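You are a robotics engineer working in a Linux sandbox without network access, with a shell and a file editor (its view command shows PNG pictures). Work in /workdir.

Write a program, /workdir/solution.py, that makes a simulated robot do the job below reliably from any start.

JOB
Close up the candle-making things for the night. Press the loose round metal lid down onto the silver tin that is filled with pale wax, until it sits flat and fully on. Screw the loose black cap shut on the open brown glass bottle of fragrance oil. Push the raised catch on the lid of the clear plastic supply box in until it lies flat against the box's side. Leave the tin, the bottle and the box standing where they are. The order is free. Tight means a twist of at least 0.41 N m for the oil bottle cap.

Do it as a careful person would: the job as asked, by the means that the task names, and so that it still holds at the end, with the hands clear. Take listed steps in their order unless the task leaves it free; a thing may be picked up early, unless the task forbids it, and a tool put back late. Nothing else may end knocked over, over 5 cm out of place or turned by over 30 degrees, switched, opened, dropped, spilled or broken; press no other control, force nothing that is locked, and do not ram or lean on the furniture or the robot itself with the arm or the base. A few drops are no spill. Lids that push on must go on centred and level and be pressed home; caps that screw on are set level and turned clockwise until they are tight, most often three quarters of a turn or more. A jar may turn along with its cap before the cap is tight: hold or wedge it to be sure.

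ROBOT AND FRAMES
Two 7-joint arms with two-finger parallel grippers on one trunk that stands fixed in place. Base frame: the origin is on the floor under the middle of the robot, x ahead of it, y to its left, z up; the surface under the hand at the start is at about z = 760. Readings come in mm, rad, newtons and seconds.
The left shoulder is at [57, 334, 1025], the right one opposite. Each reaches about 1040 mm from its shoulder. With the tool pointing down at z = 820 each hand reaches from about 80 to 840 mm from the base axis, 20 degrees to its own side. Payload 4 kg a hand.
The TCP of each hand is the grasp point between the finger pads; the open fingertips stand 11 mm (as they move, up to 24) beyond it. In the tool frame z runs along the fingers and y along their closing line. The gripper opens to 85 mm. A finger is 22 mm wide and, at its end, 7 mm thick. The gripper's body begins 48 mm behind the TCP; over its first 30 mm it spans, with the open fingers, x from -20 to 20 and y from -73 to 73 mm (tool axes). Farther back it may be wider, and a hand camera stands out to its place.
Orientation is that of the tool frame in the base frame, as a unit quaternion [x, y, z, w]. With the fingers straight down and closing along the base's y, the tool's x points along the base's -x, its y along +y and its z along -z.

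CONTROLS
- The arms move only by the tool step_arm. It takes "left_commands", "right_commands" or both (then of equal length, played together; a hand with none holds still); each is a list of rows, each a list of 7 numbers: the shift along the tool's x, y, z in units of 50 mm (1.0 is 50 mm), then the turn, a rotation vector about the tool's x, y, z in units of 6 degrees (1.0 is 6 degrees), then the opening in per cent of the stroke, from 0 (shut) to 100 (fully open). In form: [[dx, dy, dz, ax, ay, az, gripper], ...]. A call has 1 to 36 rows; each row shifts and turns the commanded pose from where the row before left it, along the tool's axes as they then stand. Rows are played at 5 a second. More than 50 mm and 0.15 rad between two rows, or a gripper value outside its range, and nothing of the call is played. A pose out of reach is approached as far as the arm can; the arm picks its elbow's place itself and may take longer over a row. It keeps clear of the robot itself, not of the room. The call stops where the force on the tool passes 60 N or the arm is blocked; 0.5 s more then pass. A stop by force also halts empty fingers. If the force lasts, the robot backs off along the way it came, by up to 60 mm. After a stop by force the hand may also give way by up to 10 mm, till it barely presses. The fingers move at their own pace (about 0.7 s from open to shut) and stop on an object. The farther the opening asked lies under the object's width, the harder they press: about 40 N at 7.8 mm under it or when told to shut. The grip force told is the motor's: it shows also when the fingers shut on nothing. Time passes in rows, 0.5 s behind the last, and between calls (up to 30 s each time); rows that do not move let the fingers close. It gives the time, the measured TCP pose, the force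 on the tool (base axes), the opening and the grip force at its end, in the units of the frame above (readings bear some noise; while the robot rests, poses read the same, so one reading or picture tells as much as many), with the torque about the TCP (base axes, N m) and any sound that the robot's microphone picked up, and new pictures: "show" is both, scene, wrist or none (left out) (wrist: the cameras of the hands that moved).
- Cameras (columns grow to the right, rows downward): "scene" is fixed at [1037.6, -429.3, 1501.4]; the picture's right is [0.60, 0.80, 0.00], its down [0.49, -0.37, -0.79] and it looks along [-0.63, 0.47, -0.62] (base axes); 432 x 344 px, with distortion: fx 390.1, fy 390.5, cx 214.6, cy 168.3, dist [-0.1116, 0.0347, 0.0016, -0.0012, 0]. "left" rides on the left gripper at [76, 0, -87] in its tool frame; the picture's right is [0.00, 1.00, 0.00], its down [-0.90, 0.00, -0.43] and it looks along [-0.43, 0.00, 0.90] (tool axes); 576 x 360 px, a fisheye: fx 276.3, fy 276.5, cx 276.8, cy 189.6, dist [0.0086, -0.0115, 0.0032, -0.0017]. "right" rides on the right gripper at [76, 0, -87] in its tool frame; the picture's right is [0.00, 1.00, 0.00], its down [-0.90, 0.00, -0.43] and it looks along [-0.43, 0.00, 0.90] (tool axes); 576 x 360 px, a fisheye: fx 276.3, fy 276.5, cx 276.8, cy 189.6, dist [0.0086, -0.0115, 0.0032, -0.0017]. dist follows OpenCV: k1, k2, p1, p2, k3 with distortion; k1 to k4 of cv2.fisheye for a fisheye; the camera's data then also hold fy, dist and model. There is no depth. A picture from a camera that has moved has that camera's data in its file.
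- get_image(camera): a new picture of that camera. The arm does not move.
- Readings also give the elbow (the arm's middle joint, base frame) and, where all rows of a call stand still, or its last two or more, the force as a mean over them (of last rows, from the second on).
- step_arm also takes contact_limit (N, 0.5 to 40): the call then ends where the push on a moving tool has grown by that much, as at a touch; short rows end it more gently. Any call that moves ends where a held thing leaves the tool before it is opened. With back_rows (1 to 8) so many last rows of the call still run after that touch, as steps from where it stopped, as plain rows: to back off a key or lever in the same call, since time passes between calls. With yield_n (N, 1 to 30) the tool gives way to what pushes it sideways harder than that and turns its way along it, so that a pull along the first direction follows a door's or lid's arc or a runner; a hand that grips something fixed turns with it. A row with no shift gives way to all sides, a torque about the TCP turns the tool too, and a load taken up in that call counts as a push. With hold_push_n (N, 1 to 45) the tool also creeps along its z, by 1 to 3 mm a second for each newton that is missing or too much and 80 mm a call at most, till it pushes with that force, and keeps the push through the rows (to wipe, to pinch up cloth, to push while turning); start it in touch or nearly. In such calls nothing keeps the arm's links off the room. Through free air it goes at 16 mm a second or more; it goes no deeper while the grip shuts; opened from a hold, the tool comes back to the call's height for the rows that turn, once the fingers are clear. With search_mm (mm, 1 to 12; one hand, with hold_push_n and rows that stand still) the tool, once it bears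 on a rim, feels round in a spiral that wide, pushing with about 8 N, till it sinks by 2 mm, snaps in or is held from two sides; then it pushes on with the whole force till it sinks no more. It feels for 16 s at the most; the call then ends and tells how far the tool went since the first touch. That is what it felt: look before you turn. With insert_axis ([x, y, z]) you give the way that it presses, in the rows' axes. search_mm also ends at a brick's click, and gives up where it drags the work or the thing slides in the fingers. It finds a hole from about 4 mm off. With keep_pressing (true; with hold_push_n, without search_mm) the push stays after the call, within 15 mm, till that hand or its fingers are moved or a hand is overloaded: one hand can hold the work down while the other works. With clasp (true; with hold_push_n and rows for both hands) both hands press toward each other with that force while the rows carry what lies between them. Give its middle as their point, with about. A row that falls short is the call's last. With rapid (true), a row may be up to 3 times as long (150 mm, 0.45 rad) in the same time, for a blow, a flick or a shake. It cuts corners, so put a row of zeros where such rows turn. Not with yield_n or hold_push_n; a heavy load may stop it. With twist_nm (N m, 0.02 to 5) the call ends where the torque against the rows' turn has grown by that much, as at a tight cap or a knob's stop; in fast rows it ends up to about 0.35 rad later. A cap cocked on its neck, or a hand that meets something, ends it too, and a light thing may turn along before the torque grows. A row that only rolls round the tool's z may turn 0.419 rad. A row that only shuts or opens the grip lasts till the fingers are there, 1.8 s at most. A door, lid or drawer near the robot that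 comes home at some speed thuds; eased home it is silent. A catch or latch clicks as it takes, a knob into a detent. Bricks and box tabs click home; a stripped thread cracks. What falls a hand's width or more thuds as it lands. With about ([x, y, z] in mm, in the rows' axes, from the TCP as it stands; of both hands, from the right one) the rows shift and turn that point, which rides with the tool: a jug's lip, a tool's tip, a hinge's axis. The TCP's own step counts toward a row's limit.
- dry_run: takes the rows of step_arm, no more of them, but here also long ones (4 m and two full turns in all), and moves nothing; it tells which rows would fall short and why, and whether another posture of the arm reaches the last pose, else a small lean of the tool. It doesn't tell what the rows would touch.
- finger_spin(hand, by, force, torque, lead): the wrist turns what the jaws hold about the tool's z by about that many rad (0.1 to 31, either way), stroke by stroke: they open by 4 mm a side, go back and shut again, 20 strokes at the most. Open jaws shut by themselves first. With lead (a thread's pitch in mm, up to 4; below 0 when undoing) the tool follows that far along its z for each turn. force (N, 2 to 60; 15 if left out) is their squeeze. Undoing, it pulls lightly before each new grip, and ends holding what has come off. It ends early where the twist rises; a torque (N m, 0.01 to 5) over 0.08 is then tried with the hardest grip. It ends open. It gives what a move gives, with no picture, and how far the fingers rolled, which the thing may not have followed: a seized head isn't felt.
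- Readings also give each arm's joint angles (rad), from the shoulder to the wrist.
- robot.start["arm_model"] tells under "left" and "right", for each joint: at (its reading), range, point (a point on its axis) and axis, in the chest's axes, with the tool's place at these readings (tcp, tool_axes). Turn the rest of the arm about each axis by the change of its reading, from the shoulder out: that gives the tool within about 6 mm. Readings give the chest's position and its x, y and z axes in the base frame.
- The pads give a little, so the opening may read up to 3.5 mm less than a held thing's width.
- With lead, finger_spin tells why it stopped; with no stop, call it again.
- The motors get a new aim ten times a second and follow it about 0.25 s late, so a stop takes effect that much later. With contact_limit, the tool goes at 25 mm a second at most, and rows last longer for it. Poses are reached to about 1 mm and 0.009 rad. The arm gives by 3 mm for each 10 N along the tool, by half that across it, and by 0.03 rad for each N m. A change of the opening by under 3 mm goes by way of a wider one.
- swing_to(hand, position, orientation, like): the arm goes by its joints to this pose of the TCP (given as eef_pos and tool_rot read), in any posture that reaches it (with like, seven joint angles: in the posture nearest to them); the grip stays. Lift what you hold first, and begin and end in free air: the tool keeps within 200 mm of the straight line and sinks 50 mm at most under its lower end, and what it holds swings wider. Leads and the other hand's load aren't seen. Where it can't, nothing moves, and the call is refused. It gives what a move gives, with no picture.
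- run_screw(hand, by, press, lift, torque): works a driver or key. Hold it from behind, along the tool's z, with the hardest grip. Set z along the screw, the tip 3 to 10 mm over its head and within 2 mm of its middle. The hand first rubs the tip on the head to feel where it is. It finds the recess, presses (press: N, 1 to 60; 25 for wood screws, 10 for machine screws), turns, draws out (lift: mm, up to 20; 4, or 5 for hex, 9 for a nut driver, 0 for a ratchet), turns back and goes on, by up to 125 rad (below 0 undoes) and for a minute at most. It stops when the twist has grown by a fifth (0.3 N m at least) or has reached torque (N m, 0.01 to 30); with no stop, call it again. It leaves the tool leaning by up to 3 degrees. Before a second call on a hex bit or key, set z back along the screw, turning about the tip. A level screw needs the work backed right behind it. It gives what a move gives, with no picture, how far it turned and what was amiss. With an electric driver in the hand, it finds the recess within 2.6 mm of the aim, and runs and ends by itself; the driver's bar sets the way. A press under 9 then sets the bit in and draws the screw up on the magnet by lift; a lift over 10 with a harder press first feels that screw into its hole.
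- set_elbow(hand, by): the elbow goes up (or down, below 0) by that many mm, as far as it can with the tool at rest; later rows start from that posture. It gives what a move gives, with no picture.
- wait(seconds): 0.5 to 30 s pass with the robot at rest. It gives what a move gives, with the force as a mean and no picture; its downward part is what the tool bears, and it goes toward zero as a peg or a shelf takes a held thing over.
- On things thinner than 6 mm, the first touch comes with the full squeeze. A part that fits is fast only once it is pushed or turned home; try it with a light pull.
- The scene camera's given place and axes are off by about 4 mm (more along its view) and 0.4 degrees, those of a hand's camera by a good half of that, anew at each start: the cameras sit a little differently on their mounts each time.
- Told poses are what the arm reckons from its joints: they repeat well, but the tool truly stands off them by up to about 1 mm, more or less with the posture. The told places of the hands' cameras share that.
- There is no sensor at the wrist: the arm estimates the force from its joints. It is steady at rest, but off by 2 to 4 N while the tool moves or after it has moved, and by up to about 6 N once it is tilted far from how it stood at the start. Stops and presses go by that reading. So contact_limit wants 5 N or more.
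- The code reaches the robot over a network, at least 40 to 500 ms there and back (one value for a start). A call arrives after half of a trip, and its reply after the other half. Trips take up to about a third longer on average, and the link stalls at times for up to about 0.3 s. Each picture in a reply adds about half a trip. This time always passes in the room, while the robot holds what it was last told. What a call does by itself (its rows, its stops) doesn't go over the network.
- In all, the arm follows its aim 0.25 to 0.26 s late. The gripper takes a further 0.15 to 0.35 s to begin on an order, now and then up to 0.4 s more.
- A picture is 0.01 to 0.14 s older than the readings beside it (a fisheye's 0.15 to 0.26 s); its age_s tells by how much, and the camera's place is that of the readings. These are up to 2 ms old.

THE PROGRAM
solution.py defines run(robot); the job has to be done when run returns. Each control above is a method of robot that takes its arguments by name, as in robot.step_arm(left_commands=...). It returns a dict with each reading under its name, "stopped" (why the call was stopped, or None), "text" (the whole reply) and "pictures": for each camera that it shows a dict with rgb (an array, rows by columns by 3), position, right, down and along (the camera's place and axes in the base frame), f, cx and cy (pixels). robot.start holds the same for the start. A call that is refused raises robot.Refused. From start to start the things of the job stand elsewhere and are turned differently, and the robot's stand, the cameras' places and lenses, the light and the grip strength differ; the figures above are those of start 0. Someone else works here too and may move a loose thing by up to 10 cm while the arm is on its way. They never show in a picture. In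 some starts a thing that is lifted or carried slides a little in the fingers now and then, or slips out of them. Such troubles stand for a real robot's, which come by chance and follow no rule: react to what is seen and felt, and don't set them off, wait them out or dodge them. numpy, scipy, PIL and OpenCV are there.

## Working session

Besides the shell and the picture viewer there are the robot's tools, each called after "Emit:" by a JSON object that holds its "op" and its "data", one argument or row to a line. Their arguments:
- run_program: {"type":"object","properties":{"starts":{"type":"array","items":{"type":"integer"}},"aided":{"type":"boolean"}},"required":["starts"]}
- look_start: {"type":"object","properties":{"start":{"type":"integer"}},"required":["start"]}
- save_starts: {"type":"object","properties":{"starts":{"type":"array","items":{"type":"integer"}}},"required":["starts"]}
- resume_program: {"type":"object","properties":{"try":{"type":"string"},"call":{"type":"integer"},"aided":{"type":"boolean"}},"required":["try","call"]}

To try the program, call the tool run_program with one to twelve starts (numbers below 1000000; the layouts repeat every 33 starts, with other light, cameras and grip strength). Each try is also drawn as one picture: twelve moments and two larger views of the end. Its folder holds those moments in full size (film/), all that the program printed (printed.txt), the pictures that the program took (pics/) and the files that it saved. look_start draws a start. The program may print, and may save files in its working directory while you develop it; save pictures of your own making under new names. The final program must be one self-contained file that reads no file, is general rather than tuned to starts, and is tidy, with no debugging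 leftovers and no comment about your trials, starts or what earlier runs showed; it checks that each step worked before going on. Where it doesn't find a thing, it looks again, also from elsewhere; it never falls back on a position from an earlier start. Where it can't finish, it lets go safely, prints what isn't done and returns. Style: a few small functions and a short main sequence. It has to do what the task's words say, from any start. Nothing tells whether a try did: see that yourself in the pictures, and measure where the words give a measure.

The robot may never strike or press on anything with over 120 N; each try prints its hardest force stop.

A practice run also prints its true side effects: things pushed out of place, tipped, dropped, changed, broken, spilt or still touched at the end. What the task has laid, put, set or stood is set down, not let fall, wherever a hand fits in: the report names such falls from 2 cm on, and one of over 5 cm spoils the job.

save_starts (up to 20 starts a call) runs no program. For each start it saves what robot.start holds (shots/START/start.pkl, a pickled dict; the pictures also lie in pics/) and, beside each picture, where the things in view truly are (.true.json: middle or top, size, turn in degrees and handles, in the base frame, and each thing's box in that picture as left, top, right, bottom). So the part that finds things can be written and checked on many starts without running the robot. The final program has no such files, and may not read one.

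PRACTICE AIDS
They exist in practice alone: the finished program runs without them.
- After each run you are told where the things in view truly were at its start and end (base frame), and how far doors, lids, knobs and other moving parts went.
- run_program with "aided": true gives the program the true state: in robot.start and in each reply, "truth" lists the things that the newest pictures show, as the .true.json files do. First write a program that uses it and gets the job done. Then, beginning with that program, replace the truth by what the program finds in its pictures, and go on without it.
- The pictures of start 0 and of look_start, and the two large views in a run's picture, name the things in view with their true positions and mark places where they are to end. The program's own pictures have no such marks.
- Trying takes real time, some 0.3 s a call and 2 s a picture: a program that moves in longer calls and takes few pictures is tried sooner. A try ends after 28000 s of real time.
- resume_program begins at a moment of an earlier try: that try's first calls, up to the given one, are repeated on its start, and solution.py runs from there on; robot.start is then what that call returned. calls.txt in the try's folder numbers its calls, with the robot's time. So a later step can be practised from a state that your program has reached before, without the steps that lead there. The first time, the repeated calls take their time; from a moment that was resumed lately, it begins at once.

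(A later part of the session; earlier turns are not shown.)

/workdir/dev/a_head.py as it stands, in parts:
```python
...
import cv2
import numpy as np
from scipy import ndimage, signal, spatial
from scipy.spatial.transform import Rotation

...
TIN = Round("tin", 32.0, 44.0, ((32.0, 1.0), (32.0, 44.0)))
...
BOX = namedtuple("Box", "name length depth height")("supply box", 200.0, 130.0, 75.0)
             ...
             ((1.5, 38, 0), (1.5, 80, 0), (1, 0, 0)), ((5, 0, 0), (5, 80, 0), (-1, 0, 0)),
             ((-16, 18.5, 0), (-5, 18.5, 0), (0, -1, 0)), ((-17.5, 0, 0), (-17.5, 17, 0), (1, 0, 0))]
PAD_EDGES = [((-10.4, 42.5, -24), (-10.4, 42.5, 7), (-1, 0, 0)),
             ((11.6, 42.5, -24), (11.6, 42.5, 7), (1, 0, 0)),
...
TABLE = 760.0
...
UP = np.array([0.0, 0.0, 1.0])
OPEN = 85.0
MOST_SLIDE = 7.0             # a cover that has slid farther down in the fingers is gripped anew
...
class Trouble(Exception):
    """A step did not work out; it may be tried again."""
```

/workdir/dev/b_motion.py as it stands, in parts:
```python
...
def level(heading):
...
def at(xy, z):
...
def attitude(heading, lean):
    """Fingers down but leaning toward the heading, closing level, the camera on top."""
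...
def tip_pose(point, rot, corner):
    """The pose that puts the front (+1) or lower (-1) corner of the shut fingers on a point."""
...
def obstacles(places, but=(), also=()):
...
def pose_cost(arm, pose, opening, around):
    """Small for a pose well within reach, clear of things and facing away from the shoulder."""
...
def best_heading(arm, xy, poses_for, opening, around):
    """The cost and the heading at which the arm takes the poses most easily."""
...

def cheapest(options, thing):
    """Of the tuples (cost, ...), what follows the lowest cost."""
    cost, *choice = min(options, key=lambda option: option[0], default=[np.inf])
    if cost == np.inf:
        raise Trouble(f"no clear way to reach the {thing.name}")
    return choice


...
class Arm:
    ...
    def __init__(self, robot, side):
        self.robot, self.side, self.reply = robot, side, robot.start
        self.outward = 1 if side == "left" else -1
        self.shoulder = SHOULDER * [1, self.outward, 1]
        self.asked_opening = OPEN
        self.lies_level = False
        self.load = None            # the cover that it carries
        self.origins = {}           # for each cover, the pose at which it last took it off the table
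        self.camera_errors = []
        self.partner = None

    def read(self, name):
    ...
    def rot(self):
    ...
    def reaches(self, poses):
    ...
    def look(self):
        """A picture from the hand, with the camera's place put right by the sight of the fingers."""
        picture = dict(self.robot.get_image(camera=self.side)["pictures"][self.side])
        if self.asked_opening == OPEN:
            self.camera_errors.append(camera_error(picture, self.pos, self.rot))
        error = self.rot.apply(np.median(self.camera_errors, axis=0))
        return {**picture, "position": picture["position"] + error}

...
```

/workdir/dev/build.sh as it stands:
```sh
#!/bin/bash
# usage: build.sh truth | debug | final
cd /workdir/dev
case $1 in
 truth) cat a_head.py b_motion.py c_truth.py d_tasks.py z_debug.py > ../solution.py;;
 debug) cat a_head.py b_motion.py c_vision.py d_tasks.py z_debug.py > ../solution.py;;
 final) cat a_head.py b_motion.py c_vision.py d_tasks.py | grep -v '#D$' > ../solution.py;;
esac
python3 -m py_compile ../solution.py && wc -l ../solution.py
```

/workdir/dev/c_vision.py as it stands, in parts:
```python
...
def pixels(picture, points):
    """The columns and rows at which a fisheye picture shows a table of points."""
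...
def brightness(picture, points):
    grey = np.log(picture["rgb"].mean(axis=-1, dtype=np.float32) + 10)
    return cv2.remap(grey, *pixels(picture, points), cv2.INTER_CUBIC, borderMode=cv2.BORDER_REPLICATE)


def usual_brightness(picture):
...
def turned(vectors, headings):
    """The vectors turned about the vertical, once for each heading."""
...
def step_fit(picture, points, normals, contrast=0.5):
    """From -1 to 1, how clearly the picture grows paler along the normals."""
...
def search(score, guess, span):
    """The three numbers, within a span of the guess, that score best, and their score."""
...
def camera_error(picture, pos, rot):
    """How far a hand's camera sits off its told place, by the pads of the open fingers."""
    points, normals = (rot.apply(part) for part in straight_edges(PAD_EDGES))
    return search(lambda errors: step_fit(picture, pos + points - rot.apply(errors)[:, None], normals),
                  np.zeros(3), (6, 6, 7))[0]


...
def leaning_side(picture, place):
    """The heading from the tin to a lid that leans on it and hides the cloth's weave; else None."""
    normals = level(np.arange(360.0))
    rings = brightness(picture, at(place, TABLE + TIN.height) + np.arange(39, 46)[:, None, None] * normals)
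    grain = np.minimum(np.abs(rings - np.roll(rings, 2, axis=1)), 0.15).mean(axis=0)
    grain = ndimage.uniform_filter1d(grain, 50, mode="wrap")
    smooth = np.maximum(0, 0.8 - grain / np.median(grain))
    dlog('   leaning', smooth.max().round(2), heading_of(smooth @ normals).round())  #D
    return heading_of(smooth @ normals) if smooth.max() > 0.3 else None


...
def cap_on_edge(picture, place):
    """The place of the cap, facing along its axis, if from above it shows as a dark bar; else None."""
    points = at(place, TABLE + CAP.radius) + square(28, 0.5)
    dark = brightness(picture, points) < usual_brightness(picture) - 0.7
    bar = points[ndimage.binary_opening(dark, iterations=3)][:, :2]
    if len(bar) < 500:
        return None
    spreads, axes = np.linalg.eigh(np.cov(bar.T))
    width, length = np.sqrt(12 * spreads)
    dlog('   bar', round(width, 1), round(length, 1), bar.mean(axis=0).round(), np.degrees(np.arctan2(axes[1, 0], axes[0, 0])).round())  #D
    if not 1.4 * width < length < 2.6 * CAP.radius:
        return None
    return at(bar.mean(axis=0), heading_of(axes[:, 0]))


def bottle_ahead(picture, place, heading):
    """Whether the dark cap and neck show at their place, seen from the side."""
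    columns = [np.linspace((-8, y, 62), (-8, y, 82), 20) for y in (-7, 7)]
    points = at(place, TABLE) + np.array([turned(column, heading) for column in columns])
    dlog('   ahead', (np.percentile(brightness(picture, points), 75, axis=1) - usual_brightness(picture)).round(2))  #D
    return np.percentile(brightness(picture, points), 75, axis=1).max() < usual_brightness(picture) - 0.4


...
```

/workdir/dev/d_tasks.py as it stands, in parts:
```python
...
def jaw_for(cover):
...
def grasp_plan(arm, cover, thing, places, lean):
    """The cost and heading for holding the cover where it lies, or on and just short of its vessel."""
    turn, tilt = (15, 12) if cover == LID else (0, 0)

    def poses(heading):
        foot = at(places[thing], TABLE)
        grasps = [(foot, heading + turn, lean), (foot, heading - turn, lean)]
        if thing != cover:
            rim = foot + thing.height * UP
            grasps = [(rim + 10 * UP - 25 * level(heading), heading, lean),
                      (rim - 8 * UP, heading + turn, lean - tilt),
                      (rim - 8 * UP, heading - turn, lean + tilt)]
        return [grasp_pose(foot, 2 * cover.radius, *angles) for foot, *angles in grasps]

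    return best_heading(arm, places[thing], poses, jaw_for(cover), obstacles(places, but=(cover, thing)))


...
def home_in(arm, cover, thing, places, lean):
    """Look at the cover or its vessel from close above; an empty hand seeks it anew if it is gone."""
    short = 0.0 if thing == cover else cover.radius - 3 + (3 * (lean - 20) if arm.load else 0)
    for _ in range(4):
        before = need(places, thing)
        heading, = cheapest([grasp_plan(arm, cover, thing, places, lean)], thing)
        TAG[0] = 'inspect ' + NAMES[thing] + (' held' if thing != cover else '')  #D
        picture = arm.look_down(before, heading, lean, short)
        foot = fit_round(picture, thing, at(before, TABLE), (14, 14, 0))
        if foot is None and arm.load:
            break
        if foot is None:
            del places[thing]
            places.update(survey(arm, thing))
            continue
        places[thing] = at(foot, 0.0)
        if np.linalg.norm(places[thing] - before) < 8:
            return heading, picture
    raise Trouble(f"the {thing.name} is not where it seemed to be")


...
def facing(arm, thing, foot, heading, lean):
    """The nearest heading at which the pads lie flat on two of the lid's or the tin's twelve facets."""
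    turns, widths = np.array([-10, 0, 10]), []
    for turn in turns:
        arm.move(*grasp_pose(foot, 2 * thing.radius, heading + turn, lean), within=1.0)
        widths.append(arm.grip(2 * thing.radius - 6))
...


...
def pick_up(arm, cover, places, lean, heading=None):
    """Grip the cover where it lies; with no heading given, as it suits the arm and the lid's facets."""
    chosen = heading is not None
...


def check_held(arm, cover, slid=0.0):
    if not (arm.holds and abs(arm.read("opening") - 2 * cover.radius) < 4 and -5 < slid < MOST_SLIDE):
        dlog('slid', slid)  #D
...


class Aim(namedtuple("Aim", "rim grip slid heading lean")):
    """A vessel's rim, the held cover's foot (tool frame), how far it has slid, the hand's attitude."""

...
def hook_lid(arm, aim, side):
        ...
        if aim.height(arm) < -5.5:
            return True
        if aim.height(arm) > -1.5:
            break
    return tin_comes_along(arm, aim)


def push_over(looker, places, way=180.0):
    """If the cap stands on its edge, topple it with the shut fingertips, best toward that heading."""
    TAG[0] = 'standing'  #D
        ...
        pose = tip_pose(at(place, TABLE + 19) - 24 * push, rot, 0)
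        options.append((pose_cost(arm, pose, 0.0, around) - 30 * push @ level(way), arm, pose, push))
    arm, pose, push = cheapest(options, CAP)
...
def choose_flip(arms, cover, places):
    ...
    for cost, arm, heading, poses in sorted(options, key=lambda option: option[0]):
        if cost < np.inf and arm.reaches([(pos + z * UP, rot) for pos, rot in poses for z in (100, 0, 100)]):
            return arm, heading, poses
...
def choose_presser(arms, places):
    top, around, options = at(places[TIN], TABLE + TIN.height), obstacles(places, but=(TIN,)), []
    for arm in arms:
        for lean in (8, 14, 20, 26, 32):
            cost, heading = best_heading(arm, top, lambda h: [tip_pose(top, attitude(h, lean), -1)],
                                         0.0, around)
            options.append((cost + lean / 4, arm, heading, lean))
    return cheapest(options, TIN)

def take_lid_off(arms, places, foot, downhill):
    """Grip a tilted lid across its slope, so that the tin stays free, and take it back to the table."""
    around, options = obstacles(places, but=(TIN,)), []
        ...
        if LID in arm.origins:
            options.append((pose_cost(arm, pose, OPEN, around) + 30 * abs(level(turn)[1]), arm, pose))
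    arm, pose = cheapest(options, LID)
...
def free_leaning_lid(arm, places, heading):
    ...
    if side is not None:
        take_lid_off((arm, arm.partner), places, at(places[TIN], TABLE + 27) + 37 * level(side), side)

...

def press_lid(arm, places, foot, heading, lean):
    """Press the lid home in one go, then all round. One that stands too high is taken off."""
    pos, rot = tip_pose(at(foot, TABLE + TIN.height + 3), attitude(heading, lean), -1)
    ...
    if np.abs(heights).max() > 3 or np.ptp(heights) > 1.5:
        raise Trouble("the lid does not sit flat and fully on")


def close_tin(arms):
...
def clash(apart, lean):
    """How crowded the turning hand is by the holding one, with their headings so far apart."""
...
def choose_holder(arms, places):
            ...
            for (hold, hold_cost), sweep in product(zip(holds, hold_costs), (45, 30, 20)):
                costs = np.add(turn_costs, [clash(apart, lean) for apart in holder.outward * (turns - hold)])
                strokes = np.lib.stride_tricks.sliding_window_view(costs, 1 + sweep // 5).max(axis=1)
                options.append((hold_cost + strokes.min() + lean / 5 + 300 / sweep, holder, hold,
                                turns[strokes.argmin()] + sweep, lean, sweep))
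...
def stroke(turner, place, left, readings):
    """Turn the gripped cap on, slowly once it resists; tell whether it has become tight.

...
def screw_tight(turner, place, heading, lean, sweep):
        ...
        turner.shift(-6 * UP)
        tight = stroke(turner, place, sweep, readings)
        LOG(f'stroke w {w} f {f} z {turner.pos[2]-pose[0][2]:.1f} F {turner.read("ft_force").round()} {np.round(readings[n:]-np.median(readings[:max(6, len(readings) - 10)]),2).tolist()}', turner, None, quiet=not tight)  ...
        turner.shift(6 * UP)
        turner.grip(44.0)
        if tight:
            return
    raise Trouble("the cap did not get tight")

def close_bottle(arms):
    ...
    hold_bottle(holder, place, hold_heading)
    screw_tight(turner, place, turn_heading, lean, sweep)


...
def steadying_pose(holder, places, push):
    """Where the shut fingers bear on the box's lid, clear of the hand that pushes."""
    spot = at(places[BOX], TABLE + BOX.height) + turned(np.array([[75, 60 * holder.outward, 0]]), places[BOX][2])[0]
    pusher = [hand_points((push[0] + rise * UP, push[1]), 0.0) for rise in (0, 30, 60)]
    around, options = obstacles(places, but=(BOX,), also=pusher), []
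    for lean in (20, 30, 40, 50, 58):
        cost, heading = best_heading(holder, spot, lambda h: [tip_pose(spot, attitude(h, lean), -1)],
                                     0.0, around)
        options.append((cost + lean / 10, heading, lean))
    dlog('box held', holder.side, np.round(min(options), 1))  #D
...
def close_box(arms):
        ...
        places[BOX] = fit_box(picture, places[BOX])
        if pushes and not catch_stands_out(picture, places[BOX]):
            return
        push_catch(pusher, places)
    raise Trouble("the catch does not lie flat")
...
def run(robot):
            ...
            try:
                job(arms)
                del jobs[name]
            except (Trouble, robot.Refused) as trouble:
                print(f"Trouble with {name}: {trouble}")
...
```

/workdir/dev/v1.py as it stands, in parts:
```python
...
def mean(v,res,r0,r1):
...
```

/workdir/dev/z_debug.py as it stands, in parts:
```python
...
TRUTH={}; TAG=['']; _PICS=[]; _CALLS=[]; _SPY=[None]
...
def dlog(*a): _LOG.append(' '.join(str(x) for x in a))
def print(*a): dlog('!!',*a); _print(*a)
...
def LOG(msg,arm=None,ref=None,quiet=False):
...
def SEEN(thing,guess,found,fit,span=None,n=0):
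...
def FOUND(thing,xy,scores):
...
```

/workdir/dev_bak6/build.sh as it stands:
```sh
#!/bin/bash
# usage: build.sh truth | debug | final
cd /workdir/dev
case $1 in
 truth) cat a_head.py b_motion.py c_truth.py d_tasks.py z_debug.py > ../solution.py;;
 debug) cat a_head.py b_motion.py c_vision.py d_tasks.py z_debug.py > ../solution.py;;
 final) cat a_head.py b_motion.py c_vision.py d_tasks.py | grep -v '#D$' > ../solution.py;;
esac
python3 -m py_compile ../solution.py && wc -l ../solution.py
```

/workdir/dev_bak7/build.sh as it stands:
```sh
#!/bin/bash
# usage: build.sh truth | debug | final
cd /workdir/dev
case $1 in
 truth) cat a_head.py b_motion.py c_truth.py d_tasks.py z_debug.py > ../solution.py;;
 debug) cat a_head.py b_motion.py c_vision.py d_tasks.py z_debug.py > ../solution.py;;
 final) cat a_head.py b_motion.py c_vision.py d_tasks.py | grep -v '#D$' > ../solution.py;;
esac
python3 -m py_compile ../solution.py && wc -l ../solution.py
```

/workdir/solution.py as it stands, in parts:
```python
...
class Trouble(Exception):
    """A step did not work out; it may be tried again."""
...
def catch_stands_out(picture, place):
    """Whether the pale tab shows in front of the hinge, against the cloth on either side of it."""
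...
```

```bash
cd /workdir/dev; python3 - <<'EOF'
files={p:open(p).read() for p in ('a_head.py','b_motion.py','c_vision.py','d_tasks.py')}
def rep(a,b):
    hits=[p for p in files if a in files[p]]
    assert len(hits)==1 and files[hits[0]].count(a)==1,(a,hits)
    files[hits[0]]=files[hits[0]].replace(a,b)
rep('''             ((-16, 18.5, 0), (-5, 18.5, 0), (0, -1, 0)), ((-17.5, 0, 0), (-17.5, 17, 0), (1, 0, 0))]''',
'''             ((-16, 18.5, 0), (-5, 18.5, 0), (0, -1, 0)),
             ((-17.5, 0, 0), (-17.5, 17, 0), (1, 0, 0))]''')
rep('''    """A step did not work out; it may be tried again."""
''','''    """A step did not work out; it may be tried again."""


''')
rep("# for each cover, the pose at which it last took it off the table","# the poses at which it took the covers off the table")
rep('''"""A picture from the hand, with the camera's place put right by the sight of the fingers."""''','''"""A picture from the hand, its camera's place put right by the sight of the fingers."""''')
rep('''    return cv2.remap(grey, *pixels(picture, points), cv2.INTER_CUBIC, borderMode=cv2.BORDER_REPLICATE)''',
'''    columns, rows = pixels(picture, points)
    return cv2.remap(grey, columns, rows, cv2.INTER_CUBIC, borderMode=cv2.BORDER_REPLICATE)''')
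rep('''    return search(lambda errors: step_fit(picture, pos + points - rot.apply(errors)[:, None], normals),
                  np.zeros(3), (6, 6, 7))[0]''','''
    def score(errors):
        return step_fit(picture, pos + points - rot.apply(errors)[:, None], normals)

    return search(score, np.zeros(3), (6, 6, 7))[0]''')
rep('''    normals = level(np.arange(360.0))
    rings = brightness(picture, at(place, TABLE + TIN.height) + np.arange(39, 46)[:, None, None] * normals)''',
'''    normals, radii = level(np.arange(360.0)), np.arange(39, 46)[:, None, None]
    rings = brightness(picture, at(place, TABLE + TIN.height) + radii * normals)''')
rep('''"""The place of the cap, facing along its axis, if from above it shows as a dark bar; else None."""''','''"""The cap's place, facing along its axis, if from above it shows as a dark bar; else None."""''')
rep('''    dlog('   ahead', (np.percentile(brightness(picture, points), 75, axis=1) - usual_brightness(picture)).round(2))  #D
    return np.percentile(brightness(picture, points), 75, axis=1).max() < usual_brightness(picture) - 0.4''',
'''    shades = np.percentile(brightness(picture, points), 75, axis=1) - usual_brightness(picture)
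    dlog('   ahead', shades.round(2))  #D
    return shades.max() < -0.4''')
rep('''"""The cost and heading for holding the cover where it lies, or on and just short of its vessel."""''','''"""The cost and heading for holding the cover where it lies, or on and short of its vessel."""''')
rep('''    return best_heading(arm, places[thing], poses, jaw_for(cover), obstacles(places, but=(cover, thing)))''',
'''    around = obstacles(places, but=(cover, thing))
    return best_heading(arm, places[thing], poses, jaw_for(cover), around)''')
rep('''"""Look at the cover or its vessel from close above; an empty hand seeks it anew if it is gone."""''','''"""Look at the cover or its vessel from close above; an empty hand seeks one that is gone."""''')
rep('''"""The nearest heading at which the pads lie flat on two of the lid's or the tin's twelve facets."""''','''"""The nearest heading at which the pads lie flat on two of the thing's twelve facets."""''')
rep('''"""Grip the cover where it lies; with no heading given, as it suits the arm and the lid's facets."""''','''"""Grip the cover where it lies; with no heading given, as suits the arm and the facets."""''')
rep('''    if not (arm.holds and abs(arm.read("opening") - 2 * cover.radius) < 4 and -5 < slid < MOST_SLIDE):''',
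'''    across = abs(arm.read("opening") - 2 * cover.radius) < 4
    if not (arm.holds and across and -5 < slid < MOST_SLIDE):''')
rep('''"""A vessel's rim, the held cover's foot (tool frame), how far it has slid, the hand's attitude."""''','''"""A vessel's rim, the held cover's foot (tool frame) and its slide, the hand's attitude."""''')
rep('''"""If the cap stands on its edge, topple it with the shut fingertips, best toward that heading."""''','''"""If the cap stands on its edge, topple it with the shut fingers, best that way."""''')
rep('''        options.append((pose_cost(arm, pose, 0.0, around) - 30 * push @ level(way), arm, pose, push))''',
'''        cost = pose_cost(arm, pose, 0.0, around) - 30 * push @ level(way)
        options.append((cost, arm, pose, push))''')
rep('''        if cost < np.inf and arm.reaches([(pos + z * UP, rot) for pos, rot in poses for z in (100, 0, 100)]):''',
'''        path = [(pos + rise * UP, rot) for pos, rot in poses for rise in (100, 0, 100)]
        if cost < np.inf and arm.reaches(path):''')
rep('''"""Grip a tilted lid across its slope, so that the tin stays free, and take it back to the table."""''','''"""Grip a tilted lid across its slope, clear of the tin, and take it back to the table."""''')
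rep('''            options.append((pose_cost(arm, pose, OPEN, around) + 30 * abs(level(turn)[1]), arm, pose))''',
'''            cost = pose_cost(arm, pose, OPEN, around) + 30 * abs(level(turn)[1])
            options.append((cost, arm, pose))''')
rep('''        take_lid_off((arm, arm.partner), places, at(places[TIN], TABLE + 27) + 37 * level(side), side)''',
'''        middle = at(places[TIN], TABLE + 27) + 37 * level(side)
        take_lid_off((arm, arm.partner), places, middle, side)''')
rep('''                costs = np.add(turn_costs, [clash(apart, lean) for apart in holder.outward * (turns - hold)])
                strokes = np.lib.stride_tricks.sliding_window_view(costs, 1 + sweep // 5).max(axis=1)
''','''                clashes = [clash(apart, lean) for apart in holder.outward * (turns - hold)]
                costs = np.add(turn_costs, clashes)
                strokes = sliding_window_view(costs, 1 + sweep // 5).max(axis=1)
''')
rep("import numpy as np\n","import numpy as np\nfrom numpy.lib.stride_tricks import sliding_window_view\n")
rep('''    spot = at(places[BOX], TABLE + BOX.height) + turned(np.array([[75, 60 * holder.outward, 0]]), places[BOX][2])[0]
''','''    inward, leftward = level(places[BOX][2] + np.array([0, 90]))
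    spot = at(places[BOX], TABLE + BOX.height) + 75 * inward + 60 * holder.outward * leftward
''')
rep('''        cost, heading = best_heading(holder, spot, lambda h: [tip_pose(spot, attitude(h, lean), -1)],
                                     0.0, around)
''','''        cost, heading = press_plan(holder, spot, lean, around)
''')
rep('''    for arm in arms:
        for lean in (8, 14, 20, 26, 32):
            cost, heading = best_heading(arm, top, lambda h: [tip_pose(top, attitude(h, lean), -1)],
                                         0.0, around)
            options.append((cost + lean / 4, arm, heading, lean))
''','''    for arm, lean in product(arms, (8, 14, 20, 26, 32)):
        cost, heading = press_plan(arm, top, lean, around)
        options.append((cost + lean / 4, arm, heading, lean))
''')
rep('''def cheapest(options, thing):''','''def press_plan(arm, spot, lean, around):
    """The cost and the heading for pressing down on a spot with the shut fingers."""
    return best_heading(arm, spot, lambda heading: [tip_pose(spot, attitude(heading, lean), -1)],
                        0.0, around)


def cheapest(options, thing):''')
for p,s in files.items(): open(p,'w').write(s)
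EOF
bash build.sh final; cd ..; awk 'length>100{print FNR": "$0}' solution.py; python3 - <<'EOF'
import re,ast
s=open('/workdir/solution.py').read(); t=ast.parse(s)
names=[n.name for n in ast.walk(t) if isinstance(n,(ast.FunctionDef,ast.ClassDef))]+[x.id for n in t.body if isinstance(n,ast.Assign) for x in n.targets]+[a.name for n in t.body if isinstance(n,(ast.Import,ast.ImportFrom)) for a in n.names]
print([n for n in names if len(re.findall(r'\b'+n+r'\b',s))<2])
print(re.findall(r'dlog|LOG|TAG|TRUTH|SEEN|FOUND|truth',s))
EOF
```

```text
1176 ../solution.py
['__init__']
[]
```

```bash
cd /workdir/dev; python3 - <<'EOF'
p='d_tasks.py'; s=open(p).read()
def rep(a,b):
    global s
    assert s.count(a)==1,a
    s=s.replace(a,b)
rep('''        raise Trouble("the lid does not sit flat and fully on")
''','''        raise Trouble("the lid does not sit flat and fully on")
    return f"all round it stands {heights.min():.1f} to {heights.max():.1f} mm over its seat"
''')
rep("    press_lid(arm, places, foot, heading, lean)\n","    return press_lid(arm, places, foot, heading, lean)\n")
rep('''tell whether it has become tight.''','''give the twist if it has become tight.''')
rep('''            return True
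    return False


def screw_tight''','''            return twists[-3:].mean()
    return None


def screw_tight''')
rep("        tight = stroke(","        twist = stroke(")
rep("quiet=not tight)","quiet=not twist)")
rep('''        if tight:
            return
''','''        if twist:
            return f"it resists with {twist:.2f} N m"
''')
rep("    screw_tight(turner, place, turn_heading, lean, sweep)\n","    return screw_tight(turner, place, turn_heading, lean, sweep)\n")
rep('''not catch_stands_out(picture, places[BOX]):
            return
''','''not catch_stands_out(picture, places[BOX]):
            return "it lies flat"
''')
rep('''                job(arms)
                del jobs[name]
''','''                print(f"Done with {name}: {job(arms)}")
                del jobs[name]
''')
open(p,'w').write(s)
EOF
bash build.sh final; cp ../solution.py /workdir/dev/final_v1.py
```

```text
1177 ../solution.py
```

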